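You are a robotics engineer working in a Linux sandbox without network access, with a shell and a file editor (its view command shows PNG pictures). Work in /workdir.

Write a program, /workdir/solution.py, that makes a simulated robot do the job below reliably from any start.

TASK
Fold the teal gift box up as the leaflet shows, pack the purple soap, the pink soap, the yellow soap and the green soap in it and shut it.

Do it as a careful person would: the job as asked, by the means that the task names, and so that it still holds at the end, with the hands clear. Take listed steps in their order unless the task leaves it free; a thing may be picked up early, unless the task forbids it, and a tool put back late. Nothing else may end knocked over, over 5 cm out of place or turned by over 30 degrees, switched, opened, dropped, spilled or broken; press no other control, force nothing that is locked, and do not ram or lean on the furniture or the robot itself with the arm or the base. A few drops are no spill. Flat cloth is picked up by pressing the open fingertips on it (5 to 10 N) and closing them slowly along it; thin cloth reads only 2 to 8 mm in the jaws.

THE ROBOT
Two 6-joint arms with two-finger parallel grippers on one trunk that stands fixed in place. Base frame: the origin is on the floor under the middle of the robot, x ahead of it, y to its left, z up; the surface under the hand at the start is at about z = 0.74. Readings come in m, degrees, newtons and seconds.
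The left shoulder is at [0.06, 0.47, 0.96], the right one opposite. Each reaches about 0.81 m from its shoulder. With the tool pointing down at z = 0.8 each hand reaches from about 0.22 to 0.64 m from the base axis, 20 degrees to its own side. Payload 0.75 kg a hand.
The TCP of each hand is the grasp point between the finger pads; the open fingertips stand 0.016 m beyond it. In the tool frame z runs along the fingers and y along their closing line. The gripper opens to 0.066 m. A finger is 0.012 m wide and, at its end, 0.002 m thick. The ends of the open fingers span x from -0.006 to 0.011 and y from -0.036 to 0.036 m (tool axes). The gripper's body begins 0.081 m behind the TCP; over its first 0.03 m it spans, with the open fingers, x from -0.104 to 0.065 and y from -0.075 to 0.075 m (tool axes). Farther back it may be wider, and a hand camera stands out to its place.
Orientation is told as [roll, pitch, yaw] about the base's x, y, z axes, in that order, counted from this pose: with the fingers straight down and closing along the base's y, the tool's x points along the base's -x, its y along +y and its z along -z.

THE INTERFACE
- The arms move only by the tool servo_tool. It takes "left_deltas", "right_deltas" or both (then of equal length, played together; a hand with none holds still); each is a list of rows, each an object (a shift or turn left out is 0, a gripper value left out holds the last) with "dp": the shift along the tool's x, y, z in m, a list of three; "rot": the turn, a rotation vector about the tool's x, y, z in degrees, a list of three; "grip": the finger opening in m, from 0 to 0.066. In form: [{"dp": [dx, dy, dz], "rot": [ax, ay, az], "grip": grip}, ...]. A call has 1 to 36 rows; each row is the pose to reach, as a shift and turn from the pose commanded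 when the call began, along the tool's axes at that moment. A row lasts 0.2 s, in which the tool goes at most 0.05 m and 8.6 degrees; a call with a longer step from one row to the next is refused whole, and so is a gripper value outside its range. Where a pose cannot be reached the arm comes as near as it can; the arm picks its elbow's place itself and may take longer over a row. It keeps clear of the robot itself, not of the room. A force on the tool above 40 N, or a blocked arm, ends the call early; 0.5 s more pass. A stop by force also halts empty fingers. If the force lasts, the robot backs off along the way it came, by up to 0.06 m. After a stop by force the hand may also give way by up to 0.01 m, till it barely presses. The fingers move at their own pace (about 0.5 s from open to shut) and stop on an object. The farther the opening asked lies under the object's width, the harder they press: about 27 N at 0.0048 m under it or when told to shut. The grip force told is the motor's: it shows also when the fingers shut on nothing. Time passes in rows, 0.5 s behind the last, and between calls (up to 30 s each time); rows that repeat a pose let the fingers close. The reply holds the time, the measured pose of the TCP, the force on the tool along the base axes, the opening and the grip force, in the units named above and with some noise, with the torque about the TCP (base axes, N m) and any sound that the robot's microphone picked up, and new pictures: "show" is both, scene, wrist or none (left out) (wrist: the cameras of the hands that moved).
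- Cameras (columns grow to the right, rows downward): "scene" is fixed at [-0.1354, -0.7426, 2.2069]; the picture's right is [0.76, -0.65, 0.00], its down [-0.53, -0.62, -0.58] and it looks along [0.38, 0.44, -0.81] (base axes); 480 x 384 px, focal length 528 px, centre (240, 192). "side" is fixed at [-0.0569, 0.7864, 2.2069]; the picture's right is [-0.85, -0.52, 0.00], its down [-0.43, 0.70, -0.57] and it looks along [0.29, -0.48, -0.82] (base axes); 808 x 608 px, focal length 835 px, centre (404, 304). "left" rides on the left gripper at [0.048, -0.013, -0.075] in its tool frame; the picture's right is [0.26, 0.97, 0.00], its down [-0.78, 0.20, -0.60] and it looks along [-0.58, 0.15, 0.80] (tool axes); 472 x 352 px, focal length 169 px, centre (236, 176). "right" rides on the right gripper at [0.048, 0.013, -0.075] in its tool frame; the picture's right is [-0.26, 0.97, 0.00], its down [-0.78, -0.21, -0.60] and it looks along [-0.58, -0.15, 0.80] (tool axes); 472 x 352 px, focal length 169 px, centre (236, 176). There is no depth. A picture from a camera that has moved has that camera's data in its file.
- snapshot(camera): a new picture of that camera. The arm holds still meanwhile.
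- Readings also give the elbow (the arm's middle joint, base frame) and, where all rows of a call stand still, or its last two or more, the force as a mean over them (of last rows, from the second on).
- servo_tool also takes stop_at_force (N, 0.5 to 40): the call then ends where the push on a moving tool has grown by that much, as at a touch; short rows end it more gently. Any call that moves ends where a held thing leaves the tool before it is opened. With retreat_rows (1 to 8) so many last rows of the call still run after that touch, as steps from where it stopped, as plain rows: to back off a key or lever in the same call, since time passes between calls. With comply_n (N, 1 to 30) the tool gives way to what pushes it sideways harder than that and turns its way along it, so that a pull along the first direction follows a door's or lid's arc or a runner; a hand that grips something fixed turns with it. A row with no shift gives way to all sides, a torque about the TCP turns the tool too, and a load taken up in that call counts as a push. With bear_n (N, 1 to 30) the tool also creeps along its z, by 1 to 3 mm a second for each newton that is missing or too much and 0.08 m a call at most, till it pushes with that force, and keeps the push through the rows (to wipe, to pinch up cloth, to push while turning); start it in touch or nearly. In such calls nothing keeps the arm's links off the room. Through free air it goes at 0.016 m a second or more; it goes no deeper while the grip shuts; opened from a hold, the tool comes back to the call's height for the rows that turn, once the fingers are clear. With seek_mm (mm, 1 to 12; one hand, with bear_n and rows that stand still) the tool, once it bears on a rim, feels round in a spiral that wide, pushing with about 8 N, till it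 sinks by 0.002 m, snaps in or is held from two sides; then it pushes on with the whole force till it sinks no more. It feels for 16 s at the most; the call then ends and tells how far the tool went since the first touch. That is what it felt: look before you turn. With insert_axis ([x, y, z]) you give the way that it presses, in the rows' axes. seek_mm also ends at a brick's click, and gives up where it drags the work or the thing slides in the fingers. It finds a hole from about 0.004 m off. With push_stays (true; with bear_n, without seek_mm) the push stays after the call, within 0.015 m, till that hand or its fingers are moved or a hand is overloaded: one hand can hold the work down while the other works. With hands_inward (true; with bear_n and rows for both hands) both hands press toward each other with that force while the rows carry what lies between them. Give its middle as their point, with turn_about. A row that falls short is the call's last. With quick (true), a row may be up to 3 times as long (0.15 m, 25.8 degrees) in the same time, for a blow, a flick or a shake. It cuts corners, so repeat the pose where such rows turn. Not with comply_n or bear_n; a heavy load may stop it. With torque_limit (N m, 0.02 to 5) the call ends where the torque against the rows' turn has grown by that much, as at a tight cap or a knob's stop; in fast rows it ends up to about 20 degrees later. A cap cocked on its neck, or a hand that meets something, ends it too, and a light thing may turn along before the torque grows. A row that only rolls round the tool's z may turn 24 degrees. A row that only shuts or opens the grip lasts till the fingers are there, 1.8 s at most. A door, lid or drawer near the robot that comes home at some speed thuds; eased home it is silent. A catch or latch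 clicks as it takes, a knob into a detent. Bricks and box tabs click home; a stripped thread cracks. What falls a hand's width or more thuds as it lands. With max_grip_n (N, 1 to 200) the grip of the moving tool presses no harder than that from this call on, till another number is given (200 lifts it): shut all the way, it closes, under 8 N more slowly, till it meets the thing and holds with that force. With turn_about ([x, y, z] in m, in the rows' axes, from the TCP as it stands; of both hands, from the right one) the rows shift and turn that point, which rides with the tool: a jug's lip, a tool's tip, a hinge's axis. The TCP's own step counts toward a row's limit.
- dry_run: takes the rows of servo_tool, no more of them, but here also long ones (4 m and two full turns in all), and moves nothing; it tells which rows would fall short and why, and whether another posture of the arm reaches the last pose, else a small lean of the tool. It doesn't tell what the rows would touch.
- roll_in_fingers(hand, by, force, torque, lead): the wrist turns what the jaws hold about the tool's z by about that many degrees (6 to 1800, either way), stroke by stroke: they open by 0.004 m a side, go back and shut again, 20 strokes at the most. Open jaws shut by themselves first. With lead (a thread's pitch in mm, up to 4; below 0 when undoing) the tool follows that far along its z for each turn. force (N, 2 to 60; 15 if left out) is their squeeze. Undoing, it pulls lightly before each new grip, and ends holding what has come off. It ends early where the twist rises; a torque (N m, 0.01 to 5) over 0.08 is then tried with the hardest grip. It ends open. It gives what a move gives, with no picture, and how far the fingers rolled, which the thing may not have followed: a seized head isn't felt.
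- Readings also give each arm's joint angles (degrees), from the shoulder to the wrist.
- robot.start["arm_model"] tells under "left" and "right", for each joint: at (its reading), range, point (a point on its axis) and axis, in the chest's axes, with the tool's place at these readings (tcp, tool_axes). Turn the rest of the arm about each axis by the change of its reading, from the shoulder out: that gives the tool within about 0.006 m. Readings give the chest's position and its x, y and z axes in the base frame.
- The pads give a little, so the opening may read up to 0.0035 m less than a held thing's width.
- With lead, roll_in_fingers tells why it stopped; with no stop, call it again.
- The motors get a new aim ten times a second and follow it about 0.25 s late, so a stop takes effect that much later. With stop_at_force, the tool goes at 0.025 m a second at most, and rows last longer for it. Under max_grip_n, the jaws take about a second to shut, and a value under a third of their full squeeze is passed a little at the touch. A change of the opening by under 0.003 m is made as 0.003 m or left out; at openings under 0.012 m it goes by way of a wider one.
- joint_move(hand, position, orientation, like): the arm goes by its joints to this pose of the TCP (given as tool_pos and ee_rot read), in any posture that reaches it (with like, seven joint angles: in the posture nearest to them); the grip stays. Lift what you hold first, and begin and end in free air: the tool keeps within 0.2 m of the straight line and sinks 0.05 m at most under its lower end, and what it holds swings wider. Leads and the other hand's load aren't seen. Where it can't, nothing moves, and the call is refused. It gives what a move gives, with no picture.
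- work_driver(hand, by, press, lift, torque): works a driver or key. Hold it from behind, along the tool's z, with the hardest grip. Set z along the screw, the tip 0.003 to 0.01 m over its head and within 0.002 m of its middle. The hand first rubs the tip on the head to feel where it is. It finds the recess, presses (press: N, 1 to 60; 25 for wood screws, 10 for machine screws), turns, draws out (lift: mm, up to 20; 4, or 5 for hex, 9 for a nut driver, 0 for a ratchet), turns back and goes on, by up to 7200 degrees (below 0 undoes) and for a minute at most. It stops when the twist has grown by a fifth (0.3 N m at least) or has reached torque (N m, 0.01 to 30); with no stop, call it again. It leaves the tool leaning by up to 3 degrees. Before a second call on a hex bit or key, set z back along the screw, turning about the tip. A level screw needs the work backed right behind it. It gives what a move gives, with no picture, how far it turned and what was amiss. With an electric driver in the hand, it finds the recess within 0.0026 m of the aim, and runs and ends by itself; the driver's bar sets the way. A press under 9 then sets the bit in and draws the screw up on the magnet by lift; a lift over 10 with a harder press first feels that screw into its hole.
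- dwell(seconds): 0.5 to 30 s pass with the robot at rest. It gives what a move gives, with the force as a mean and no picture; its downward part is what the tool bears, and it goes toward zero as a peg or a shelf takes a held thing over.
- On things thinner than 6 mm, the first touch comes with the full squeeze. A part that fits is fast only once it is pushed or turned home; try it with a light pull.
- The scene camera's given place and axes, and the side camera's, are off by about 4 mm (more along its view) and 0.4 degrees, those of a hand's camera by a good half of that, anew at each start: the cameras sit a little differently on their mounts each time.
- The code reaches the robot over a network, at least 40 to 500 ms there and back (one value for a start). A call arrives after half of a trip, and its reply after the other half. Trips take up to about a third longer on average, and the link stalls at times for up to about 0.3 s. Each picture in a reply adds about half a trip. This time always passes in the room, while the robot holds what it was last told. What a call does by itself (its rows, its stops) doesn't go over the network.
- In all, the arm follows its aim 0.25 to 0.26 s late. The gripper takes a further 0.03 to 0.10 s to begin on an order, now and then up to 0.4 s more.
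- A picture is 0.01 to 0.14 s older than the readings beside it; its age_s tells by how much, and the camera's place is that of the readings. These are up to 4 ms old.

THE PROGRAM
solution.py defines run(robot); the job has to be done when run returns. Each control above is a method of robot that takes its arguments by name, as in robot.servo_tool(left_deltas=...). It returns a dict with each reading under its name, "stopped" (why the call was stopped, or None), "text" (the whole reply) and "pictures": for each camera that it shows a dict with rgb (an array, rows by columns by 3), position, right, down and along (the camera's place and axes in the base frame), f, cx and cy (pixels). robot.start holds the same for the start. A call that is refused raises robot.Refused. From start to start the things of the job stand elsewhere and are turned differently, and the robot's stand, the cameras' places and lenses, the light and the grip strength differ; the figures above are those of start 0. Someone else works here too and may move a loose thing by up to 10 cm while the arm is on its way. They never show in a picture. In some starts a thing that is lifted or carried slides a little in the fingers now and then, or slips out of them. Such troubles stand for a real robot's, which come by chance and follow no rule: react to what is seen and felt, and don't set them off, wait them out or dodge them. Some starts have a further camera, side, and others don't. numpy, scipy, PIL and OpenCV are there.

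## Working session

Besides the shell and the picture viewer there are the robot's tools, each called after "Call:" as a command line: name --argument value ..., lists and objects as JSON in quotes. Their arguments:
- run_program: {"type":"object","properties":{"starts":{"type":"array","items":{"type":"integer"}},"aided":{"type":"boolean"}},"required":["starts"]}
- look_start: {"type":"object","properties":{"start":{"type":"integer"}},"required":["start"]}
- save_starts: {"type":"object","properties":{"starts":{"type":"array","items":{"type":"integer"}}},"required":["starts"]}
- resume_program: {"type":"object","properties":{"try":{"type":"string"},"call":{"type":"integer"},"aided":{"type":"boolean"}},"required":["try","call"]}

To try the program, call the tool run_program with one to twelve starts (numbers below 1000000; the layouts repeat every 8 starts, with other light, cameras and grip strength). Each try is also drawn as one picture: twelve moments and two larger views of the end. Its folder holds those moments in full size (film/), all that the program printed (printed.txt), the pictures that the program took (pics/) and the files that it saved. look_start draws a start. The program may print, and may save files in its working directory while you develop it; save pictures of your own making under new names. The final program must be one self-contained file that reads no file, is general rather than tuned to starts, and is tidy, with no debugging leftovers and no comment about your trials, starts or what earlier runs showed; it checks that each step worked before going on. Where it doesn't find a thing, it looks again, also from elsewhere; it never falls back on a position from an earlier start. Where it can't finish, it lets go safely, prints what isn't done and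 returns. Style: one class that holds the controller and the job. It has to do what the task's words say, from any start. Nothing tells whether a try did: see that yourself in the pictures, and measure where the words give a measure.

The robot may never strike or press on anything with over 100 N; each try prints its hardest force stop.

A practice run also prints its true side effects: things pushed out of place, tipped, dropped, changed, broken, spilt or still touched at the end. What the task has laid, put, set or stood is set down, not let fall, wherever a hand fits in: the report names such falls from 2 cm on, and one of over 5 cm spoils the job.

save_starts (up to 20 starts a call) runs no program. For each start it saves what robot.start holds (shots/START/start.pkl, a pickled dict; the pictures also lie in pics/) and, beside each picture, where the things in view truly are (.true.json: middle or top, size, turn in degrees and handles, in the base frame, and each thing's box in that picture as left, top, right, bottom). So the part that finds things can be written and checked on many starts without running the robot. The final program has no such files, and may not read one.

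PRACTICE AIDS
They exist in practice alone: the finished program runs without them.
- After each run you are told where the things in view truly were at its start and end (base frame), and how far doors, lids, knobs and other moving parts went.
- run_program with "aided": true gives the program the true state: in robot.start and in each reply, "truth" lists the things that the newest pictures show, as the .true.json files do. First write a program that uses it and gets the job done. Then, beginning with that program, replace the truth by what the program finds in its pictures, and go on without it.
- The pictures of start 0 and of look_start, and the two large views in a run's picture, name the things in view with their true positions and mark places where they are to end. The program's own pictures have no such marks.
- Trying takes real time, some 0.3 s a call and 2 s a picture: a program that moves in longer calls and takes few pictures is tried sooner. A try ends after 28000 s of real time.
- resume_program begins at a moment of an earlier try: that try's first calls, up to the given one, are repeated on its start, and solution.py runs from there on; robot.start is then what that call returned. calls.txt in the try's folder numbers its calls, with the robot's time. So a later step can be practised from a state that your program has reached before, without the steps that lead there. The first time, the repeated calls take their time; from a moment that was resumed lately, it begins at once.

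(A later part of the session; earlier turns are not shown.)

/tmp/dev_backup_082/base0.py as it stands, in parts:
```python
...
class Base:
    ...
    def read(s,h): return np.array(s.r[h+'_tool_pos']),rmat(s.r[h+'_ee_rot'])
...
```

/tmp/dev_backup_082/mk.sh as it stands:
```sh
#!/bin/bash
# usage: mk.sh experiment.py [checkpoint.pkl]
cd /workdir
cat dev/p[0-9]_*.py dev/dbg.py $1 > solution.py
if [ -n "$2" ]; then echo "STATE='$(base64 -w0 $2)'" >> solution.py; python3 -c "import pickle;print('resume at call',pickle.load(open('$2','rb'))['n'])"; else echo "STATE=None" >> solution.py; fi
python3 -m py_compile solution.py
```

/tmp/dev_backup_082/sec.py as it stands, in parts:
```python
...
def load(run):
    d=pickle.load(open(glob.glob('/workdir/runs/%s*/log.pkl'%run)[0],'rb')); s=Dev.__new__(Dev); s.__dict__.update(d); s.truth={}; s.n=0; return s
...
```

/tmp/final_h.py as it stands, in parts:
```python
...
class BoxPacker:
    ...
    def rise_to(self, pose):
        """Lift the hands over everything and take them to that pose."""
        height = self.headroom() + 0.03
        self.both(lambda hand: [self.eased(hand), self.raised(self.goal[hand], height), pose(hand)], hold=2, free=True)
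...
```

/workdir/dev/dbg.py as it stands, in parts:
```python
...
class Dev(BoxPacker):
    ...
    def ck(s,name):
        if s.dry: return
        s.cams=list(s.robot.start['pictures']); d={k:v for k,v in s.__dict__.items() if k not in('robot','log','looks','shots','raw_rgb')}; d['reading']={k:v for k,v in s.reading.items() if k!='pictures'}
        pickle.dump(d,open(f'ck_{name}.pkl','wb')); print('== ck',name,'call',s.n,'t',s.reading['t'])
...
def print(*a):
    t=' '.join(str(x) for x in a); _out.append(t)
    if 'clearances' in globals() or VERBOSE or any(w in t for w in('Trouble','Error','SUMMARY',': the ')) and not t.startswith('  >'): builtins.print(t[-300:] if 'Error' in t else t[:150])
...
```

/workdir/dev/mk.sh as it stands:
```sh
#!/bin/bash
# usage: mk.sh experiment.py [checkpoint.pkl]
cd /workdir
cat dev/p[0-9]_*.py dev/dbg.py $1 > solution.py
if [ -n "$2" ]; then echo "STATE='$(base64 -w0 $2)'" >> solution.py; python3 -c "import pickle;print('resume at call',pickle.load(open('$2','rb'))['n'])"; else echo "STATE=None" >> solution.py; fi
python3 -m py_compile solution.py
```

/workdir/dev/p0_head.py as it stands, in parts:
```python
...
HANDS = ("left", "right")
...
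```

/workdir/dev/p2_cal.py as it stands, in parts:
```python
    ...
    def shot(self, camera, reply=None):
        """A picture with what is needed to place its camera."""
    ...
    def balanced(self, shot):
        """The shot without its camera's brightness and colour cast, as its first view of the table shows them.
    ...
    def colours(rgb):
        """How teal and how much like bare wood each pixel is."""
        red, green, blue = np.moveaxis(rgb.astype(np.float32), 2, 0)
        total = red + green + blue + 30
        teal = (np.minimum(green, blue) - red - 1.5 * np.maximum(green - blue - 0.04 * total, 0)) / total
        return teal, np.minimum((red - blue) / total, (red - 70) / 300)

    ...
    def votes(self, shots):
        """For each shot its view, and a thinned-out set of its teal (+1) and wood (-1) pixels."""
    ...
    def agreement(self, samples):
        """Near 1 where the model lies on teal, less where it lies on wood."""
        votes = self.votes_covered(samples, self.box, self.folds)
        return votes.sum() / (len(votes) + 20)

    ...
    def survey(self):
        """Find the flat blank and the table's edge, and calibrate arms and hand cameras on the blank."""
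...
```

```bash
cd /workdir; cat dev/p4_fold.py | head -420
```

```text
    # ---- folding the tray ----

    def hold_down(self, hand, spot, force=10.0, yaw=-90, lean=25, height=None, frame=None):
        """Pin the card to the table with the fingertips."""
        def at(z, push=0):
            return self.pose(hand, (*spot, z), yaw, lean, grip=0.05, push=(0, 0, -push), frame=frame)
        self.travel({hand: at(0.02)}, height)
        self.follow({hand: [at(0.004), at(0.004, force)]})

    def shift_box(self, x, short=0.006, over=0.006):
        """Take the box between the outer fingers of both hands and slide it, square to the robot,
        to that distance from the table's edge, unless it is there within these margins."""
        def at(hand, z, squeeze=0.0, down=0.0, touch=True, frame=None):
            side = np.radians(self.folds[hand + " side"])
            y = 0.1129 + (max(0.04 * np.cos(side) - 0.01 * np.sin(side), 0) if touch else 0.04 * np.cos(side) + 0.008)
            if self.folds[hand + " side"] > 10:
                z, down = z + 0.005, 0.0
            return self.pose(hand, (along, y, z), 0, 10, 90, 0.05, 1, (0, -squeeze, -down), frame)
        along = 0.03 if self.folds["left side"] < 45 else 0.0
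        target = np.array([self.edge + x, 0, self.box[2], 0])
        aim = target.copy()
        for attempt in range(5):
            error = self.box - target
            if -short < error[0] < over and abs(error[1]) < 0.025 and abs(error[3]) < 3:
                return
            aim -= np.clip(error, -0.008, 0.008) * [attempt > 0, 0, 0, 0]
            self.approach(lambda: {hand: at(hand, 0.02, touch=False) for hand in HANDS})
            self.both(lambda hand: [at(hand, 0.001, touch=False), at(hand, 0, 0, 1.5, touch=False),
                                    at(hand, 0, 0, 1), at(hand, 0, 3, 1)], step=0.008)
            self.both(lambda hand: [at(hand, 0, 3, 1, frame=frame) for frame in np.linspace(self.box, aim, 4)],
                      step=0.015, hold=2)
            self.box = aim.copy()
            self.both(lambda hand: [at(hand, 0), at(hand, 0.005, touch=False), at(hand, 0.05, touch=False)])
            self.inspect()
        raise Trouble("the box does not slide to its place")

    def scoop(self, hand, x, y, z, toward=90, push=(0, 0, 0), frame=None):
        """The goal that puts the lower finger of the open, leaning hand there, pad up."""
        return self.pose(hand, (x, y, z), toward - 90, 45, toward, OPEN, 1, push, frame)

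    def edge_scoop(self, hand, x, y, z, eased=0.0, ahead=0.0):
        """A scoop that fits between the table's edge and the robot's body; fully eased it is a plain one."""
        return self.pose(hand, (x, y, z), -15 + 12 * eased, 35 + 10 * eased, 60 + 27 * eased, OPEN, 1, (ahead, 0, 0))

    def off_edge(self, hand, y, gap):
        """The x in the hand's box frame that, at this y, lies that far off the table's edge."""
        return self.edge - gap - self.box[0] + SIGN[hand] * y * np.sin(np.radians(self.box[3]))

    def flap_arc(self, hand, x, crease, radii, angles, force=0.0, frame=None):
        """Goals that lead the lower fingertip round a crease along x, behind the flap."""
        goals = []
        for radius, angle in np.broadcast(radii, angles):
            sin, cos = np.sin(np.radians(angle)), np.cos(np.radians(angle))
            push = force * np.array([0, -sin, cos])
            goals.append(self.scoop(hand, x, crease + radius * cos + 0.003 * sin,
                                    max(0.004, CARD / 2 + radius * sin - 0.003 * cos), 90, push, frame))
        return goals

    def start_side(self, hand):
        """Bend a side up a little by its front ear, which hangs over the table's edge."""
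        def at(y, z):
            return self.edge_scoop(hand, self.off_edge(hand, y, 0.028), y, z)
        self.shift_box(0.043, 0.005, 0.006)
        self.approach(lambda: {hand: at(0.167, 0.01)})
        self.hold_down(OTHER[hand], (-0.005, 0.0))
        self.follow({hand: [at(0.165, -0.008), at(0.143, -0.008), at(0.137, 0.008), at(0.131, 0.022)]}, step=0.005)
        self.wait(2)
        self.report("side started")
        self.follow({hand: [at(0.14, 0.005), at(0.17, 0.005)]}, step=0.01)

    def fold_side(self, hand):
        """Get under a started side and bend it far over, from where it springs back nearly upright."""
        def arc(angles, force=0.0):
            return self.flap_arc(hand, 0, 0.1114, 0.03, angles, force)
        self.shift_box(0.05, 0.012, 0.1)
        self.approach(lambda: {hand: self.scoop(hand, 0, 0.167, 0.015)})
        self.hold_down(OTHER[hand], (0, 0))
        self.follow({hand: [self.scoop(hand, 0, 0.163, 0.004)] + arc(range(10, 101, 10), 2.5)}, step=0.01)
        self.steer({hand: arc((113, 123, 129, 131), 2.5)}, 2, step=0.01)
        self.wait(10)
        self.report("side over")
        self.follow({hand: arc(range(120, 49, -10)) + [self.scoop(hand, 0, 0.155, 0.03)]}, step=0.01)

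    def fold_ears(self, ears):
        """Take one hand's front ear and the other's back ear by their faces and swing them in."""
        def at(hand, angle, side=85, grip=None):
            end = -1 if "front" in ears[hand] else 1
            name = ears[hand].replace(hand, "left")
            rotation, shift = panel_poses({"left side": side, name: angle})[name]
            tip = rotation @ [end * 0.0937, 0.1284, CARD / 2] + shift
            lean = np.interp(angle, [50, 90, 130, 145], [0, 18, 18, 12])
            return self.pose(hand, tip, (end - 1) * 90 - end * angle, lean, 90 + end * (90 - angle), grip)
        self.shift_box(0.086, 0.012, 0.03)
        start = {hand: max(self.folds[ears[hand]], 0) for hand in HANDS}
        self.approach(lambda: {hand: at(hand, start[hand], 72, 0.042) for hand in HANDS})
        self.both(lambda hand: [at(hand, start[hand], 80, 0.02)])
        self.grasp(HANDS, 200, 0.0008, 0.005)
        self.both(lambda hand: [at(hand, angle) for angle in np.linspace(start[hand] + 10, 145, 14)], step=0.01)
        self.wait(8)
        self.report("ear over")
        self.check_grip(HANDS, 0.0008, 0.005)
        self.both(lambda hand: [at(hand, angle, 80) for angle in range(135, 84, -10)], step=0.01)
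        self.release(HANDS, 0.016)

    def raise_front(self, hand):
        """Lift the front wall, which hangs over the table's edge, from its side."""
        def at(angle, y):
            sin, cos = np.sin(np.radians(angle)), np.cos(np.radians(angle))
            return self.edge_scoop(hand, -0.0592 - radius * cos - 0.009 * sin, y, 0.053 * sin - 0.009 * cos,
                                   min(angle / 90, 1), 1.5 * sin ** 3)
        self.shift_box(0.086)
        radius = -0.0592 - self.off_edge(hand, 0.11, 0.031)
        self.approach(lambda: {hand: self.edge_scoop(hand, -0.0592 - radius, 0.13, 0.01)})
        self.hold_down(OTHER[hand], (0.025, 0.0), 15, yaw=90, lean=30)
        self.follow({hand: [at(0, 0.128), at(0, 0.1), at(10, 0.094)]}, step=0.005, hold=0)
        self.follow({hand: [at(angle, 0.094) for angle in range(20, 101, 10)]}, step=0.01)
        self.wait(10)
        self.report("front up")
        self.follow({hand: [at(angle, 0.094) for angle in range(90, 29, -10)]
                     + [at(30, 0.135), self.edge_scoop(hand, -0.09, 0.16, 0.03)]}, step=0.01)

    def roll_front(self, hand):
        """Roll the inner wall over with the far finger. The other hand holds its side: upright, the side
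        stops the front wall; leaning out, it props the ridge with its ear, so that the inner crease bends."""
        def side(y, z, out, grip, push=0):
            return self.pose(other, (0.025, y, z), 0, *polar(10, out), grip, push=(0, 0, -push))

        def at(x, z, grip, back, ahead=0.0, down=0.0):
            return self.pose(hand, (x, 0.053, z), -90, *polar(-back, 18), grip, 1, (ahead, 0, -down))

        def on_wall(x, z, *rest):
            """The more the wall is curled already, the nearer its end is to its foot."""
            part = min(0.0815 * np.cos(np.radians(curl / 2)) / np.hypot(x + 0.0592, z), 1)
            return (x + 0.0592) * part - 0.0592, z * part, *rest
        other, curl = OTHER[hand], self.folds["top"] + self.folds["inner"]
        curled = curl > 80
        entry = BEHIND_CURL if curled else [BEHIND_WALL[0], *(on_wall(*goal) for goal in BEHIND_WALL[1:])]
        self.shift_box(0.143, 0.015, 0.02)
        self.approach(lambda: {other: side(0.116, 0.008, 0, 0.042)}, 0.08)
        self.follow({other: [side(0.112, 0.007, 1.5, 0.012)]})
        self.grasp([other], 200, 0.0008, 0.005)
        self.follow({other: [side(0.112, 0.005, 1.5, 0, 12)]})
        self.folds[other + " side"] = 88
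        self.travel({hand: at(*entry[0])}, 0.09)
        self.follow({hand: [at(*goal) for goal in entry[1:]]}, step=0.004, swing=3)
        for tight in (0.004 * curled, 0.004):
            for out, x, z, grip, *rest in ROLL:
                self.follow({hand: [at(x - tight, z, grip - 2 * tight, *rest)],
                             other: [side(0.112, 0.005, out, 0, 12)]}, step=0.003, swing=3)
                self.report("roll")
            with suppress(Trouble):
                self.grasp([hand], 200, 0.006, 0.012)
                break
        self.check_grip([hand], 0.006, 0.012)
        self.folds.update(front=90, top=58, inner=121)
        self.report("squeezed")

    def press_top(self, hand):
        """Bear on the ridge of the rolled wall with the shut fingers, a little under the arm's force limit."""
        def at(z, down=0.0):
            return self.pose(hand, (-0.0515, 0.07, z), 0, 27, 48, 0, push=(0, 0, -down))
        self.approach(lambda: {hand: at(0.058)}, 0.06)
        down = 10.0
        for _ in range(4):
            self.follow({hand: [at(0.042, down)]}, step=0.003, hold=3)
            self.report("press", down, self.reading[hand + "_contact_force"], self.tip(hand))
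            missing = 34 - np.linalg.norm(self.reading[hand + "_contact_force"])
            if missing < 2.5:
                break
            down += min(0.7 * missing, 8)
        self.wait(4)
        self.report("pressed")

    def lock_front(self, hands):
        """Roll the front wall over the ears and press its tabs home, while the pinching hand drags
        the inner wall down. The hands take turns, since a side that leans far out jams the roll."""
        hand = next(hands)
        other = OTHER[hand]
        self.roll_front(hand)
        self.follow({other: [self.eased(other)]})
        self.release([other], 0.03)
        self.grasp([hand], 10, 0.006, 0.012)
        self.press_top(other)
        for down in (10, 15, 19):
            self.follow({hand: [(*self.goal[hand][:3], -down * Z)]}, hold=8)
            self.report("dragged")
        self.wait(3)
        self.release([hand], 0.02)
        self.report("released")
        self.folds.update(top=85, inner=95)
        self.press_top(hand)

    # ---- folding the lid ----

    def pinch(self, hand, grip=None, frame=None):
        """The goal that has the front wall between the fingers."""
        return self.pose(hand, (-0.056, 0.045, 0.014), -90, 18, grip=grip, frame=frame)

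    def take_tray(self, hand, x, y, yaw):
        """Grip the front wall and slide the box to that place."""
        self.approach(lambda: {hand: self.pinch(hand, 0.04)})
        self.grasp([hand], 200, 0.006, 0.014)
        start, self.box = self.box, np.array([x, y, self.box[2], yaw])
        self.follow({hand: [self.pinch(hand, frame=frame) for frame in np.linspace(start, self.box, 7)]}, step=0.012)
        self.check_grip([hand], 0.006, 0.014)

    def move_tray(self, x, y, yaw):
        """Slide the tray to that place, unless it stands there."""
        for _ in range(4):
            if self.stands_at([x, y, 0, yaw]):
                return
            self.take_tray("left", x, y, yaw)
            self.release(["left"], 0.035)
            self.inspect()
        raise Trouble("the box does not slide to its place")

    def get_under(self, hand, outside, inside):
        """Tip the tray with the other hand, which holds it, and slide a finger under the lid.
        Two functions give the finger's goals."""
        other = OTHER[hand]
        self.approach(lambda: {hand: outside()}, 0.07)
        axes, origin = self.box_frame()
        position, rotation = self.goal[other][:2]
        pivot, tip = origin - 0.0607 * axes[:, 0], turn(axes[:, 1], -10)
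        self.follow({other: [(pivot + tip @ (position - pivot), tip @ rotation, None, np.zeros(3))]}, swing=3)
        self.report("tipped")
        self.follow({hand: [inside()]}, step=0.012)
        self.follow({other: [(position, rotation, None, -3 * Z)]}, swing=3)
        self.release([other], 0.035)

    def sideways(self):
        """The frame, square to the robot, of the box that stands with its lid to the right."""
        return self.box + [0, 0, 0, 90]

    def fold_flap(self, hand, name, angle):
        """Bend a flap of the lid over to that angle, from which it springs back."""
        def frame():
            return self.sideways() if name == "tuck" else self.box

        def arc(angles, force=0.0):
            radii = np.interp(angles, [60, 110], [0.028, 0.023])
            return self.flap_arc(hand, along, crease, radii, angles, force, frame())

        def beyond(distance, z):
            return self.scoop(hand, along, crease + distance, z, frame=frame())
        other = OTHER[hand]
        if name == "tuck":
            self.take_tray(other, self.edge + 0.135, 0.085, -90)
            along, crease, spot, extra = -0.04, 0.2087, (0.04, -0.145), 3
        else:
            self.take_tray(other, self.edge + 0.1, SIGN[other] * 0.05, 0)
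            along, crease, spot, extra = 0.162, 0.107, (0.14, 0.0), 1
        self.get_under(hand, lambda: beyond(0.05, 0.006), lambda: beyond(0.018, 0.005))
        self.hold_down(other, spot, 15, height=0.09, frame=frame())
        self.report("held")
        self.follow({hand: arc(np.linspace(30, angle - 30, 9), 2.5)}, step=0.01)
        self.steer({hand: arc(angle - np.array([25, 12, 4, 0]), 2.5)}, extra, step=0.01)
        self.wait(10)
        self.report("flap over")
        self.follow({hand: arc(angle * np.linspace(1, 0.5, 7)) + [beyond(0.025, 0.05)]}, step=0.01)

    def raise_back(self):
        """Lift the lid by its end till the back wall stands against the ears."""
        def at(y, z):
            return self.scoop("right", -0.035, y, z, frame=self.sideways())

        def arc(angles):
            return self.flap_arc("right", -0.035, 0.0592, 0.128, angles, 0.8, self.sideways())
        self.take_tray("left", self.edge + 0.135, 0.085, -90)
        self.get_under("right", lambda: at(0.242, 0.006), lambda: at(0.187, 0.006))
        self.hold_down("left", (0.04, 0.012), 12, yaw=90, frame=self.sideways())
        self.follow({"right": arc(range(10, 101, 10))}, step=0.012)
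        self.wait(10)
        self.report("back up")
        self.folds["back"] = 45
        self.follow({"right": arc(range(90, 39, -10)) + [at(0.21, 0.1)]}, step=0.012)

    def shut_lid(self):
        """The right hand brings the lid down. The left one straddles the front wall, and its inner
        finger keeps the tuck steep till the tuck's edge is down behind the wall."""
        def on_lid(back, lid, away=0.0):
            lid = 53 if bent else lid
            reach = np.interp(lid, [8, 25, 40, 53], [0.095, 0.075, 0.062, 0.052])
            lean = np.interp(lid, [8, 25, 40, 53], [50, 48, 45, 47])
            rotation, shift = panel_poses({"back": back, "lid": lid})["lid"]
            x, _, z = rotation @ [0.1003 + reach, 0, -0.003] + shift
            force = rotation[:, 2] * 0.1 / reach * (away == 0)
            return self.pose("right", (0, x + away, z), 0, lean, 90, OPEN, -1, (0, force[0], force[2]), self.sideways())

        def on_back(lean, ahead, down):
            return self.pose("right", (0, 0.0625, 0.03), 0, lean, 90, OPEN, 1, (0, -ahead, -down), self.sideways())

        def on_front(y, z, lean=25, grip=0.033, ahead=0.0):
            return self.pose("left", (0, y, z), 0, lean, 90, grip, 1, (0, -ahead, 0), self.sideways())

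        def guide(*steps):
            self.steer({"left": [on_front(0.0635, 0.021, lean, grip, 1.2) for lean, grip, _, _ in steps],
                        "right": [on_back(lean, 1.2, down) for _, _, lean, down in steps]},
                       2, step=0.008, max_grip_n=10)
        self.move_tray(self.edge + 0.115, 0.03, -90)
        bent = self.folds["lid"] > 22
        back = self.folds["back"] + self.folds["lid"] - 53 * bent
        self.approach(lambda: {"left": on_front(0.074, 0.02, 35, 0), "right": on_lid(back - 5, 0, 0.04)})
        self.follow({"left": [on_front(0.064, 0.02, 35, 0)]})
        self.follow({"right": [on_lid(back, 0), on_lid(65, 8), on_lid(88, 12)]}, step=0.008)
        self.steer({"right": [on_lid(90, lid) for lid in (25, 40, 53)],
                    "left": [on_front(0.064, 0.02, 35, 0)] * 3}, 3, step=0.008)
        self.follow({"left": [on_front(0.085, 0.025, 35, 0), on_front(0.111, 0.051)],
                     "right": [on_back(40, 0, 2)]}, step=0.01)
        self.report("ready")
        self.folds.update(back=90, lid=53)
        self.look()
        self.steer({"left": [on_front(0.091, 0.048), on_front(0.079, 0.042, ahead=1.2),
                             on_front(0.069, 0.036, ahead=1.2)],
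                    "right": [on_back(40, ahead, 2) for ahead in (0, 1, 1.2)]}, 2, step=0.008)
        guide((26, 0.031, 38, 2), (29, 0.028, 32, 3), (33, 0.024, 26, 3.5), (37, 0.021, 21, 4), (38, 0.021, 19, 5))
        for _ in range(2):
            if self.tip("right", -1)[2] > 0.059:
                guide((38, 0.028, 19, 5), (38, 0.021, 19, 7))
        if self.tip("right", -1)[2] > 0.064:
            raise Trouble("the lid does not come down")
        self.report("guide", self.width("left"), self.tip("left", -1), self.tip("right", -1))
        # The left jaws may have clamped the wall: they open a little before they leave.
        for y, z, ahead in (*np.linspace((0.068, 0.0175, 1.2), (0.079, 0.0445, 0), 5), (0.133, 0.059, 0)):
            self.follow({"left": [on_front(y, z, 38, 0.027, ahead)], "right": [on_back(19, 0, 5)]}, step=0.008)
            self.report("w")
        self.report("left out")
        self.follow({"right": [on_back(16, 0, 5), on_back(12, 0, 7)]}, step=0.008)
        self.wait(3)
        self.report("pressed")

    def press_lid(self):
        """Press down a lid that stands ajar with its tuck inside."""
        def at(z, down=0.0):
            return self.pose("left", (0, 0, z), 0, 15, 90, 0, push=(0, 0, -down), frame=self.sideways())
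        self.approach(lambda: {"left": at(0.07)})
        self.follow({"left": [at(0.052), at(0.041, 7)]}, step=0.004)
        self.wait(3)
        self.report("pressed")

    def settled_lid(self):
        """The angle of back wall and lid together, once the card has had time to spring back."""
        self.attempt(self.rise_to, self.over_box)
        self.wait(15)
        self.inspect(SHUT, SPRUNG, {name: self.folds[name] for name in SHUT})
        return self.folds["back"] + self.folds["lid"]

    # ---- the soaps ----

    def in_box_frame(self, place):
        axes, origin = self.box_frame()
        return (axes.T @ (place[:3] - origin))[:2]

    def over_floor(self, x, y):
        """The place at the height of the tray's floor that has this x and y in the box frame."""
        axes, origin = self.box_frame()
        return np.r_[origin + axes @ [x, y, CARD], self.box[3]]

    def in_tray(self, place, margin=0.0):
        return np.all(np.abs(self.in_box_frame(place)) - margin < [0.06, 0.117])

    def by_wall(self, place):
        """Whether a soap at a place in the tray leaves a finger no room beside it."""
        return self.in_tray(place) and abs(self.in_box_frame(place)[1]) > 0.081

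    def by_lid(self, place):
        """Whether a place outside the tray is so near it that a hand there would sweep its raised lid."""
        x, y = self.in_box_frame(place)
        near = abs(y) < np.interp(x, [0.02, 0.06], [0.155, 0.205])
        return near and self.folds["back"] > 20 and not self.in_tray(place)

    def in_the_way(self, name, margin=0.0):
        """Whether a soap reaches by more than the margin into the room that the folding needs."""
        x, y, _, yaw = self.soaps[name]
        return abs(y) - np.abs(turn(Z, yaw)[1]) @ SOAP / 2 < CLEAR - margin

    def drag_soap(self, hand, place):
        """Press on a soap and draw it toward the middle: it leaves a wall, and falls flat if it stood on its edge."""
        def at(y, z):
            return self.pose(hand, (0, y, z), 0, 5, 180, 0, frame=place)
        self.travel({hand: at(0, 0.046)}, 0.06)
        self.follow({hand: [at(0, 0.046)] * 14 + [at(-0.03, 0.046)]}, step=0.003, hold=2, bear_n=3)
        self.report("dragged")
        self.set_adrift(hand)
        self.resync(hand)
        self.follow({hand: [self.raised(self.goal[hand], 0.07)]}, hold=2, free=True)

    def take_soap(self, name):
        """Look at a soap from close by and grip it. Gives the hand, and a function that
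        makes its goal with the soap that high over some frame."""
        def at(frame, height, grip=None, back=0.0):
            return self.pose(hand, (-back, 0, 0.007 + height), 0, lean, 180, grip, frame=frame)
        hand = "left" if self.soaps[name][1] > 0 else "right"
        for _ in range(3):
            last = self.soaps[name]
            for lean, skew in GRASPS:
                soap = last + [0, 0, 0, skew]
                if all(self.reaches(hand, at(soap + [0.01, 0, 0, 0], height)) for height in (0, 0.07)):
                    break
            self.travel({hand: at(soap, 0.06, OPEN, (lean - 15) / 1000)}, 0.07, hold=2)
            if not self.find_soap(name, [self.shot(hand)]):
                raise Trouble("the %s soap is not where it was" % name)
            if self.by_lid(self.soaps[name]):
                raise Trouble("the %s soap lies too near the lid" % name)
            if self.by_wall(self.soaps[name]):
                x, y = self.in_box_frame(self.soaps[name])
                self.drag_soap(hand, self.over_floor(x, SIGN[hand] * min(abs(y) - 0.004, 0.099)))
                raise Trouble("the %s soap lay against the wall" % name)
            moved = (self.soaps[name] - last + 90) % 180 - 90
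            if np.all(np.abs(moved) < [0.02, 0.02, 1, 15]):
                break
        soap, inside = soap + moved, self.in_tray(self.soaps[name])
        opening = 0.048 if inside else OPEN if skew else 0.06
        self.follow({hand: [at(soap, 0.03, opening), at(soap, CARD * inside)]}, step=0.01, hold=2)
        self.grasp([hand], 15, 0.012, 0.045)
        self.carrier = hand
        return hand, at

    def lift_soap(self, hand):
```

```bash
cd /workdir; cat dev/p4_fold.py | tail -n +421
```

```text
        """Lift the held soap as little as clears the other soaps or, at the tray, its wall; gives the height."""
        height = 0.05 if self.in_tray(self.true_pose(hand)[0], 0.03) else 0.025
        self.follow({hand: [self.raised(self.goal[hand], 0.007 + height)]}, step=0.015)
        return height

    def set_down(self, hand, goal):
        self.check_grip([hand], 0.012, 0.045)
        held = self.width(hand)
        self.follow({hand: [goal]}, step=0.006, hold=2)
        lost, self.carrier = self.width(hand) < held - 0.008, None
        self.release([hand], max(self.width(hand), held) + 0.007)
        self.follow({hand: [self.eased(hand), self.raised(self.goal[hand], 0.07)]})
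        if lost:
            raise Trouble("the soap left the fingers on its way down")

    def lay_aside(self, name, hand, at):
        """Take the held soap to the nearest free place beside the room that the folding needs."""
        def rank(place):
            taken = (self.by_lid(place) or np.linalg.norm(rims - place[:2], axis=1).min() < 0.06
                     or np.linalg.norm(others - place[:2], axis=1).min() < 0.085)
            return taken, np.linalg.norm(place[:2] - here)
        here, rims = self.true_pose(hand)[0][:2], self.rim_points()[:, :2]
        others = np.array([place[:2] for other, place in self.soaps.items() if other != name])
        place = min((np.array([x, SIGN[hand] * y, self.box[2], 0]) for x in self.edge + np.arange(0.07, 0.33, 0.02)
                     for y in CLEAR + np.arange(0.04, 0.2, 0.02)), key=rank)
        self.follow({hand: [at(place, self.lift_soap(hand))]}, step=0.015)
        on_edge = self.width(hand) < FLAT
        self.set_down(hand, at(place, -0.001))
        if on_edge:
            self.drag_soap(hand, place)

    def park_soap(self, name):
        """Move a soap out of the way; if the lid is too near it, the tray is first slid aside."""
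        if self.by_lid(self.soaps[name]):
            y = self.soaps[name][1]
            self.move_tray(self.edge + 0.105, np.clip(y - np.copysign(0.235, y), -0.12, 0.12), 0)
        self.lay_aside(name, *self.take_soap(name))

    def clear_table(self):
        """Find the soaps and move those that lie in the way."""
        for _ in range(8):
            self.find_soaps(list(SOAP_HUES))
            names = [name for name in SOAP_HUES if self.in_the_way(name)]
            if not names:
                self.inspect()
                return
            self.attempt(self.park_soap, names[0])
        raise Trouble("the soaps cannot be moved out of the way")

    def carry_in(self, hand, at, slot):
        """Carry the held soap low to the tray's side, lift it over the wall and lay it in that slot."""
        by_box = partial(self.over_floor, 0.004)
        self.check_grip([hand], FLAT, 0.045)
        self.lift_soap(hand)
        if not self.in_tray(self.true_pose(hand)[0], 0.03):
            self.follow({hand: [at(by_box(SIGN[hand] * 0.21), 0.023)]}, step=0.015, hold=2)
            self.check_grip([hand], 0.012, 0.045)
            last = self.box
            self.look()
            if not self.stands_at(last):
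                raise Trouble("the box has moved")
            self.follow({hand: [at(by_box(SIGN[hand] * 0.16), height) for height in (0.023, 0.048)]}, step=0.015)
        for height in (0.048, 0.06):  # a soap that hangs low catches on the wall and pushes the box
            self.follow({hand: [self.raised(self.goal[hand], 0.01 + height), at(by_box(slot), height)]},
                        step=0.015, hold=2)
            self.check_grip([hand], 0.012, 0.045)
            last = self.box
            with suppress(Trouble):
                self.look(hands=[OTHER[hand]])
            if np.all(np.abs(self.box - last) < [0.009, 0.009, 1, 5]):
                self.box = last
                self.set_down(hand, at(by_box(slot), -0.001))
                self.report("packed")
                return
        raise Trouble("the soap does not get over the wall")

    def pack_soap(self, name, slot):
        """Take a soap to its slot or, where that goes wrong, back to a free place on the table."""
        hand, at = self.take_soap(name)
        try:
            self.carry_in(hand, at, slot)
        except Trouble:
            if self.carrier and self.width(hand) > 0.012:
                self.lay_aside(name, hand, at)
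            raise

    def filled_slots(self, laid):
        """Find every soap, in the tray first if it was fetched; gives the one that was laid in each filled slot."""
        shots, filled = [self.shot(hand) for hand in HANDS], {}
        outside = [name for name in SOAP_HUES
                   if not (name in laid and self.find_soap(name, shots, True) and self.in_tray(self.soaps[name]))]
        if outside:
            self.find_soaps(outside)
            self.rise_to(self.over_box)
        for name in set(laid) - set(outside):
            x, y = self.in_box_frame(self.soaps[name])
            slot = SLOTS[np.argmin(np.abs(y - SLOTS))]
            skew = (self.soaps[name][3] - self.box[3] + 90) % 180 - 90
            if np.all(np.abs([x - 0.004, y - slot, skew]) < laid[name] * np.array([0.018, 0.013, 25])):
                filled[slot] = name
        return filled

    def pack(self):
        """Lay the soaps in a row, from the tray's middle outward, till all are seen in their slots."""
        laid = {}  # for each soap that was fetched, how often running it was set down as planned
        for rounds_left in range(16, -1, -1):
            self.move_tray(self.edge + 0.105, 0, 0)
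            filled = self.filled_slots(laid)
            self.report("filled", filled)
            name = next((name for name in SOAP_HUES if name not in filled.values()), None)
            if name is None or not rounds_left:
                break
            slot = max((slot for slot in SLOTS if slot not in filled), key=lambda y: y * self.soaps[name][1] > 0)
            packed = not self.by_lid(self.soaps[name]) and self.attempt(self.pack_soap, name, slot)
            laid[name] = laid.get(name, 0) + 1 if packed else 0
            self.inspect()
            if not packed and self.by_lid(self.soaps[name]):
                self.attempt(self.park_soap, name)
                self.inspect()
        for name, place in self.soaps.items():
            if not self.in_tray(place):
                raise Trouble("the %s soap is not in the box" % name)

    # ---- the job ----

    def attempt(self, step, *arguments):
        """Try a step, and back off if it goes wrong; tells whether it ran through."""
        try:
            step(*arguments)
            return True
        except Trouble as trouble:
            print("%s: %s" % (step.__name__.replace("_", " "), trouble))
            self.back_off()
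            return False

    def fold(self, creases, step, *arguments):
        """Repeat a step till it is seen to have worked. For each crease that it moves,
        creases holds the angle to expect and the least that will do."""
        def short():
            return [name for name, (_, least) in creases.items() if self.folds[name] < least]
        wanted = {name: angle for name, (angle, _) in creases.items()}
        for _ in range(4):
            before = {name: self.folds[name] for name in wanted}
            halfway = {name: (before[name] + wanted[name]) / 2 for name in wanted}
            guesses = (wanted, before, halfway) if self.attempt(step, *arguments) else (before, halfway, wanted)
            shots = self.inspect(*guesses)
            self.report_second(shots, guesses, short())
            if short():
                self.attempt(self.look_closer, shots, guesses)
            if any(self.find_soap(name, shots) and self.in_the_way(name, 0.02) for name in SOAP_HUES):
                self.attempt(self.clear_table)
            if not short():
                return
        raise Trouble("the %s does not stay folded" % short()[0])

    def prepare(self):
        if not any(self.attempt(self.survey) for _ in range(3)):
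            raise Trouble("the flat box is not found")
        self.clear_table()

    def fold_sides(self):
        for hand in HANDS:
            self.fold({hand + " side": (20, 12), hand + " front ear": (6, ANY)}, self.start_side, hand)
        for hand in HANDS:
            self.fold({hand + " side": (76, 64)}, self.fold_side, hand)

    def fold_all_ears(self):
        for ears in (("left front ear", "right back ear"), ("left back ear", "right front ear")):
            self.fold(dict.fromkeys(ears, (85, 60)), self.fold_ears, dict(zip(HANDS, ears)))

    def fold_front(self):
        self.fold({"front": (40, 26)}, self.raise_front, "left")

    def lock(self):
        creases = {"front": (90, 78), **dict.fromkeys(("top", "inner", "left side", "right side"), (90, ANY))}
        self.fold(creases, self.lock_front, cycle(HANDS))
        self.folds.update(dict.fromkeys(creases, 90))

    def fold_flaps(self):
        for hand in HANDS:
            self.fold({hand + " wing": (98, 90)}, self.fold_flap, hand, hand + " wing", 161)
        self.fold({"tuck": (66, 42)}, self.fold_flap, "right", "tuck", 124)

    def fold_back(self):
        self.fold({"back": (45, 30)}, self.raise_back)

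    def shut(self):
        for _ in range(5):
            self.attempt(self.shut_lid)
            angle = self.settled_lid()
            if 145 < angle <= 175:
                self.attempt(self.press_lid)
                angle = self.settled_lid()
            if angle > 170:
                return
        raise Trouble("the lid does not stay shut")

    def stages(self):
        return (("find the box and the soaps", self.prepare), ("fold the sides up", self.fold_sides),
                ("fold the ears in", self.fold_all_ears), ("fold the front wall up", self.fold_front),
                ("roll the inner wall over", self.lock), ("fold the lid's flaps", self.fold_flaps),
                ("fold the back wall up", self.fold_back), ("pack the soaps", self.pack), ("shut the lid", self.shut))

    def work(self):
        stages = self.stages()
        for number, (_, stage) in enumerate(stages):
            try:
                stage()
            except Trouble as trouble:
                print("Giving up: %s. Not done: %s." % (trouble, ", ".join(name for name, _ in stages[number:])))
                self.back_off()
                self.attempt(self.rise_to, self.over_box)
                return
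        print("The box is folded, packed and shut.")
```

```bash
cd /workdir; cat > dev/e_survey.py <<'E'
def main(s):
    try: s.survey()
    except Trouble as t: print('Trouble',t)
    print('gain',s.gain)
    for hand in HANDS: print(hand,s.offset[hand],s.mount[hand])
    s.rise_to(s.over_side); [s.shot(h) for h in HANDS]
    s.ck('s')
E
dev/mk.sh dev/e_survey.py; ls shots | wc -l; ls shots | tr '\n' ' '
```

```text
96
```

Call:
run_program --starts '[63]' --aided true

```text
start 63: the program ran to its end; ended at 33 s after 14 calls; force stops 0; side effects: none; picture: runs/123_start63/film.png
truly, at the start (base frame, m): teal gift box middle [0.402, -0.002, 0.741], turned -84.0 degrees; purple soap middle [0.443, 0.202, 0.749], turned -75.0 degrees; teal gift box inside top [0.404, -0.002, 0.743], turned -84.0 degrees; pink soap middle [0.613, 0.293, 0.749], turned -123.0 degrees; yellow soap middle [0.379, -0.273, 0.749], turned -95.0 degrees; green soap middle [0.563, -0.224, 0.749], turned -65.0 degrees; teal gift box right front ear middle [0.335, -0.142, 0.741], turned to 0.0 degrees (shut 90.0, open 0.0); teal gift box right side middle [0.416, -0.133, 0.741], turned to 0.0 degrees (shut 90.0, open 0.0); teal gift box left front ear middle [0.307, 0.121, 0.741], turned to 0.0 degrees (shut 90.0, open 0.0); teal gift box front wall middle [0.323, -0.01, 0.741], turned to -0.0 degrees (shut 90.0, open 0.0); teal gift box wall top middle [0.299, -0.013, 0.741], turned to -0.0 degrees (shut 90.0, open 0.0); teal gift box inner wall middle [0.276, -0.015, 0.741], turned to -0.0 degrees (shut 90.0, open 0.0); teal gift box left side middle [0.388, 0.13, 0.741], turned to 0.0 degrees (shut 90.0, open 0.0); teal gift box right back ear middle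 [0.494, -0.125, 0.741], turned to 0.0 degrees (shut 90.0, open 0.0); teal gift box left back ear middle [0.467, 0.137, 0.741], turned to 0.0 degrees (shut 90.0, open 0.0); teal gift box back wall middle [0.481, 0.006, 0.741], turned to -0.0 degrees (shut 90.0, open 0.0)
truly, at the end (base frame, m): teal gift box middle [0.402, -0.002, 0.741], turned -84.0 degrees; purple soap middle [0.443, 0.202, 0.749], turned -75.0 degrees; teal gift box inside top [0.404, -0.002, 0.743], turned -84.0 degrees; pink soap middle [0.613, 0.293, 0.749], turned -123.0 degrees; yellow soap middle [0.379, -0.273, 0.749], turned -95.0 degrees; green soap middle [0.563, -0.224, 0.749], turned -65.0 degrees; teal gift box right side middle [0.416, -0.133, 0.741], turned to 0.0 degrees (shut 90.0, open 0.0); teal gift box left back ear middle [0.467, 0.137, 0.741], turned to 0.0 degrees (shut 90.0, open 0.0); teal gift box right front ear middle [0.335, -0.142, 0.741], turned to 0.0 degrees (shut 90.0, open 0.0); teal gift box left side middle [0.388, 0.13, 0.741], turned to 0.0 degrees (shut 90.0, open 0.0); teal gift box right back ear middle [0.494, -0.125, 0.741], turned to 0.0 degrees (shut 90.0, open 0.0); teal gift box left lid wing middle [0.545, 0.136, 0.741], turned to 0.0 degrees (shut 90.0, open 0.0); teal gift box left front ear middle [0.307, 0.121, 0.741], turned to 0.0 degrees (shut 90.0, open 0.0); teal gift box right lid wing middle [0.571, -0.107, 0.741], turned to 0.0 degrees (shut 90.0, open 0.0); teal gift box back wall middle [0.481, 0.006, 0.741], turned to -0.0 degrees (shut 90.0, open 0.0); teal gift box front wall middle [0.323, -0.01, 0.741], turned to -0.0 degrees (shut 90.0, open 0.0)
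truly, parts that move: teal gift box right front ear turns from 90 (shut) to 0 (open) degrees: 0 at the start, 0 to 0 on the way, 0 at the end; teal gift box right side turns from 90 (shut) to 0 (open) degrees: 0 at the start, 0 to 0 on the way, 0 at the end; teal gift box left front ear turns from 90 (shut) to 0 (open) degrees: 0 at the start, 0 to 0 on the way, 0 at the end; teal gift box front wall turns from 90 (shut) to 0 (open) degrees: -0 at the start, -0 to -0 on the way, -0 at the end; teal gift box wall top turns from 90 (shut) to 0 (open) degrees: -0 at the start, -0 to -0 on the way, -0 at the end; teal gift box inner wall turns from 90 (shut) to 0 (open) degrees: -0 at the start, -0 to -0 on the way, -0 at the end; teal gift box left side turns from 90 (shut) to 0 (open) degrees: 0 at the start, 0 to 0 on the way, 0 at the end; teal gift box right back ear turns from 90 (shut) to 0 (open) degrees: 0 at the start, 0 to 0 on the way, 0 at the end
Trouble the pictures of the flat box do not agree
SUMMARY done 0 calls 14 back=-0 front=-0 inner=-0 lbe=0 lfe=0 ls=0 lw=0 lid=-0 rbe=0 rfe=0 rs=0 rw=0 top=-0
```

```bash
cd /workdir; cat runs/123_start63/out.txt; cat > dev/x63.py <<'E'
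import sys; sys.argv=['x']; 
exec(open('/workdir/dev/sec.py').read().split("if __name__")[0])
s=load('123'); ck=pickle.load(open('/workdir/runs/123_start63/ck_s.pkl','rb')); s.__dict__.update({k:ck[k] for k in('gain','box','folds','offset','mount')})
tiles=[]
for x in s.shots:
    if x['camera'] not in HANDS: continue
    b=s.balanced(dict(x)); a=s.agreement(s.votes([b])); print(x['n'],x['camera'],round(a,3))
    if x['camera']=='right':
        t,w=s.colours(b['rgb']); m=np.zeros(t.shape+(3,),np.uint8); m[t>.06]=(200,200,0); m[w>.08]=(0,120,255)
        tiles.append(np.vstack([x['rgb'][...,::-1],np.clip(b['rgb'],0,255).astype(np.uint8)[...,::-1],m]))
cv2.imwrite('/tmp/v.png',cv2.resize(np.hstack(tiles[:6]),None,fx=.6,fy=.6,interpolation=cv2.INTER_AREA))
x=[x for x in s.shots if x['camera']=='right'][1]['rgb']
for n,(c,r) in dict(wood=(200,30),wood2=(420,60),teal=(250,170),finger=(100,165),finger2=(380,150),finger3=(60,300)).items(): print(n,x[r-2:r+3,c-2:c+3].reshape(-1,3).mean(0))
E
python3 dev/x63.py
```

```text
5 rough [ 0.408 -0.008  0.74   6.   ]
11 fit [ 0.3972 -0.0056  0.7421  5.5436]
Trouble the pictures of the flat box do not agree
gain {'scene': array([0.9313, 0.9505, 0.939 ]), 'side': array([0.9067, 0.8579, 0.7842]), 'left': array([0.9818, 0.9254, 0.8735]), 'right': array([0.6798, 0.6244, 0.5381])}
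left [ 0.2238 -0.2323 -0.1278  1.8455 -0.2912 -1.5751] [ 0.8062 -0.7341  0.1322  0.0741 -0.223   0.1476]
right [-0.6465 -0.5111  0.6381  0.806   1.3503 -1.9806] [-1.6809 -0.1383  0.9119  0.1955 -0.0507 -0.1876]
== ck s call 14 t 33.0
SUMMARY done 0 calls 14 back=-0 front=-0 inner=-0 lbe=0 lfe=0 ls=0 lw=0 lid=-0 rbe=0 rfe=0 rs=0 rw=0 top=-0
4 left 0.886
5 right 0.796
6 left 0.969
6 right 0.848
7 left 0.976
7 right 0.95
8 left 0.976
8 right 0.962
9 left 0.987
9 right 0.95
10 left 0.948
10 right 0.455
11 left 0.956
11 right 0.967
13 left 0.891
14 right 0.898
wood [254.32 253.08 194.6 ]
wood2 [148.24 139.68 133.72]
teal [144.24 241.64 245.36]
finger [254.48 254.76 230.88]
finger2 [105.96  97.    87.08]
finger3 [99.92 92.72 87.96]
```

View /tmp/v.png

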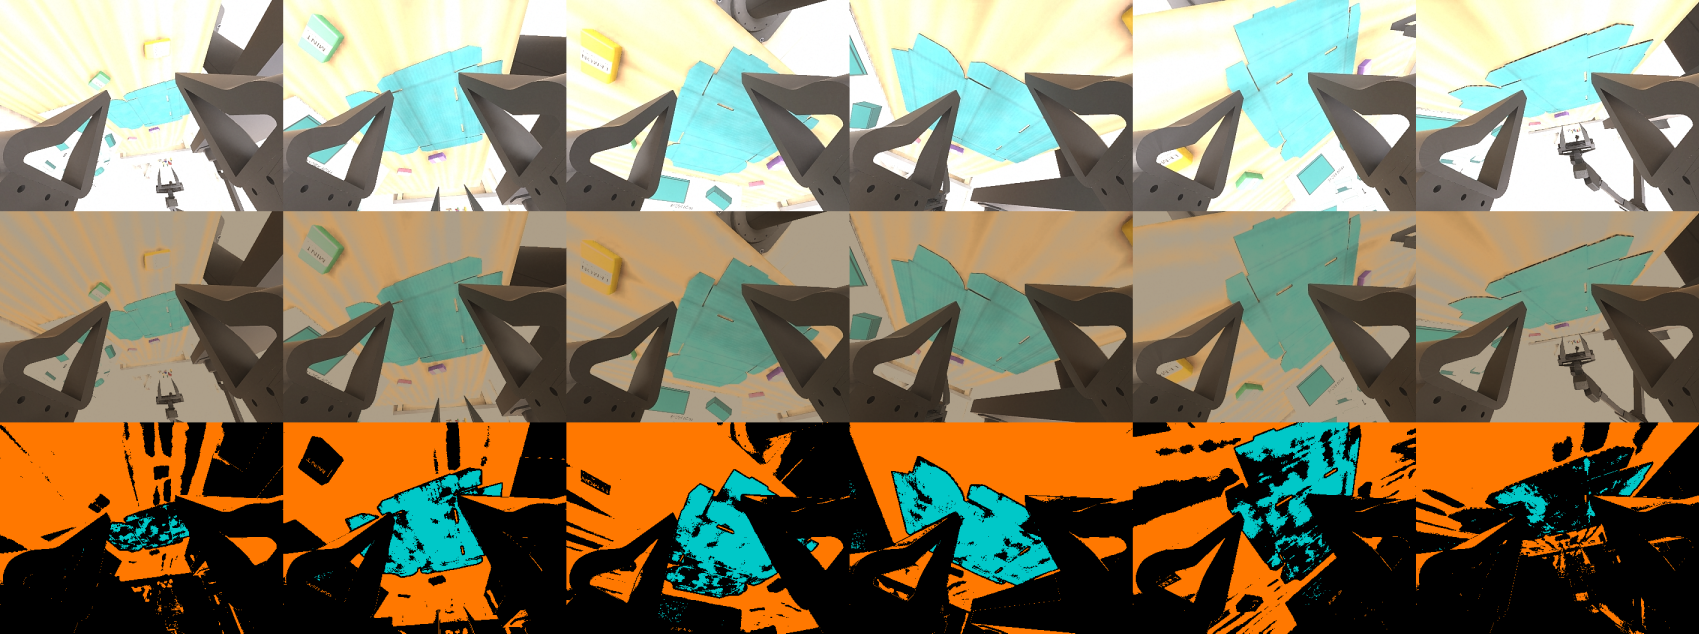

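Call:
save_starts --starts '[2000,2001,2002,2003,2004,2005,2006,2007,2008,2009,2010,2011,2012,2013,2014,2015,2016,2017,2018,2019]'

```text
shots/2000: start.pkl, pics/000_scene.true.json, pics/000_right.true.json, pics/000_left.true.json, pics/000_side.true.json
shots/2001: start.pkl, pics/000_scene.true.json, pics/000_right.true.json, pics/000_left.true.json, pics/000_side.true.json
shots/2002: start.pkl, pics/000_scene.true.json, pics/000_right.true.json, pics/000_left.true.json, pics/000_side.true.json
shots/2003: start.pkl, pics/000_scene.true.json, pics/000_right.true.json, pics/000_left.true.json, pics/000_side.true.json
shots/2004: start.pkl, pics/000_scene.true.json, pics/000_right.true.json, pics/000_left.true.json, pics/000_side.true.json
shots/2005: start.pkl, pics/000_scene.true.json, pics/000_right.true.json, pics/000_left.true.json, pics/000_side.true.json
shots/2006: start.pkl, pics/000_scene.true.json, pics/000_right.true.json, pics/000_left.true.json, pics/000_side.true.json
shots/2007: start.pkl, pics/000_scene.true.json, pics/000_right.true.json, pics/000_left.true.json, pics/000_side.true.json
shots/2008: start.pkl, pics/000_scene.true.json, pics/000_right.true.json, pics/000_left.true.json, pics/000_side.true.json
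shots/2009: start.pkl, pics/000_scene.true.json, pics/000_right.true.json, pics/000_left.true.json, pics/000_side.true.json
shots/2010: start.pkl, pics/000_scene.true.json, pics/000_right.true.json, pics/000_left.true.json, pics/000_side.true.json
shots/2011: start.pkl, pics/000_scene.true.json, pics/000_right.true.json, pics/000_left.true.json, pics/000_side.true.json
shots/2012: start.pkl, pics/000_scene.true.json, pics/000_right.true.json, pics/000_left.true.json, pics/000_side.true.json
shots/2013: start.pkl, pics/000_scene.true.json, pics/000_right.true.json, pics/000_left.true.json, pics/000_side.true.json
shots/2014: start.pkl, pics/000_scene.true.json, pics/000_right.true.json, pics/000_left.true.json, pics/000_side.true.json
shots/2015: start.pkl, pics/000_scene.true.json, pics/000_right.true.json, pics/000_left.true.json, pics/000_side.true.json
shots/2016: start.pkl, pics/000_scene.true.json, pics/000_right.true.json, pics/000_left.true.json, pics/000_side.true.json
shots/2017: start.pkl, pics/000_scene.true.json, pics/000_right.true.json, pics/000_left.true.json, pics/000_side.true.json
shots/2018: start.pkl, pics/000_scene.true.json, pics/000_right.true.json, pics/000_left.true.json, pics/000_side.true.json
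shots/2019: start.pkl, pics/000_scene.true.json, pics/000_right.true.json, pics/000_left.true.json, pics/000_side.true.json
```

```bash
cd /workdir; ls shots/1002 shots/1002/pics; ls dev
```

```text
shots/1002:
pics
start.pkl

shots/1002/pics:
000_left.json
000_left.png
000_left.true.json
000_right.json
000_right.png
000_right.true.json
000_scene.json
000_scene.png
000_scene.true.json
000_side.json
000_side.png
000_side.true.json
base0.py
calan.py
calfit.py
curve.py
dbg.py
dry.py
e1.py
e10.py
e11.py
e12.py
e13.py
e13a.py
e14.py
e15.py
e16.py
e17.py
e18.py
e19.py
e2.py
e20.py
e21.py
e22.py
e23.py
e24.py
e25.py
e26.py
e3.py
e4.py
e5.py
e6.py
e7.py
e8.py
e8a.py
e9.py
e_survey.py
ed.py
expo.py
final.py
final_085.py
final_089.py
final_096.py
final_098.py
final_103.py
final_105.py
final_122.py
fing.py
fingba.py
fmax.py
forces.py
from.py
from.sh
full.py
full1.py
geo.py
greenchk.py
greenchk2.py
kin.py
lagv.py
lg.py
lidlog.py
lidx.py
lock1.py
lock2.py
lock3.py
midt.py
mk.sh
model.py
mont.py
mountv.py
o.sh
old
old_p2_cal.txt
p0_head.py
p1_arm.py
p2_cal.py
p4_fold.py
packed.py
pairs.py
part.py
press1.py
probe.py
q.py
reach1.py
reachmap.py
relock.py
relook.py
roll1.py
rollx.py
sec.py
series.py
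soapchk.py
soapdata.py
soapt.py
soapv.py
startchk.py
stiff.py
stiff2.py
stiff3.py
stops.py
survchk.py
sv.py
topv.py
tv.py
v.py
x63.py
zerr.py
```

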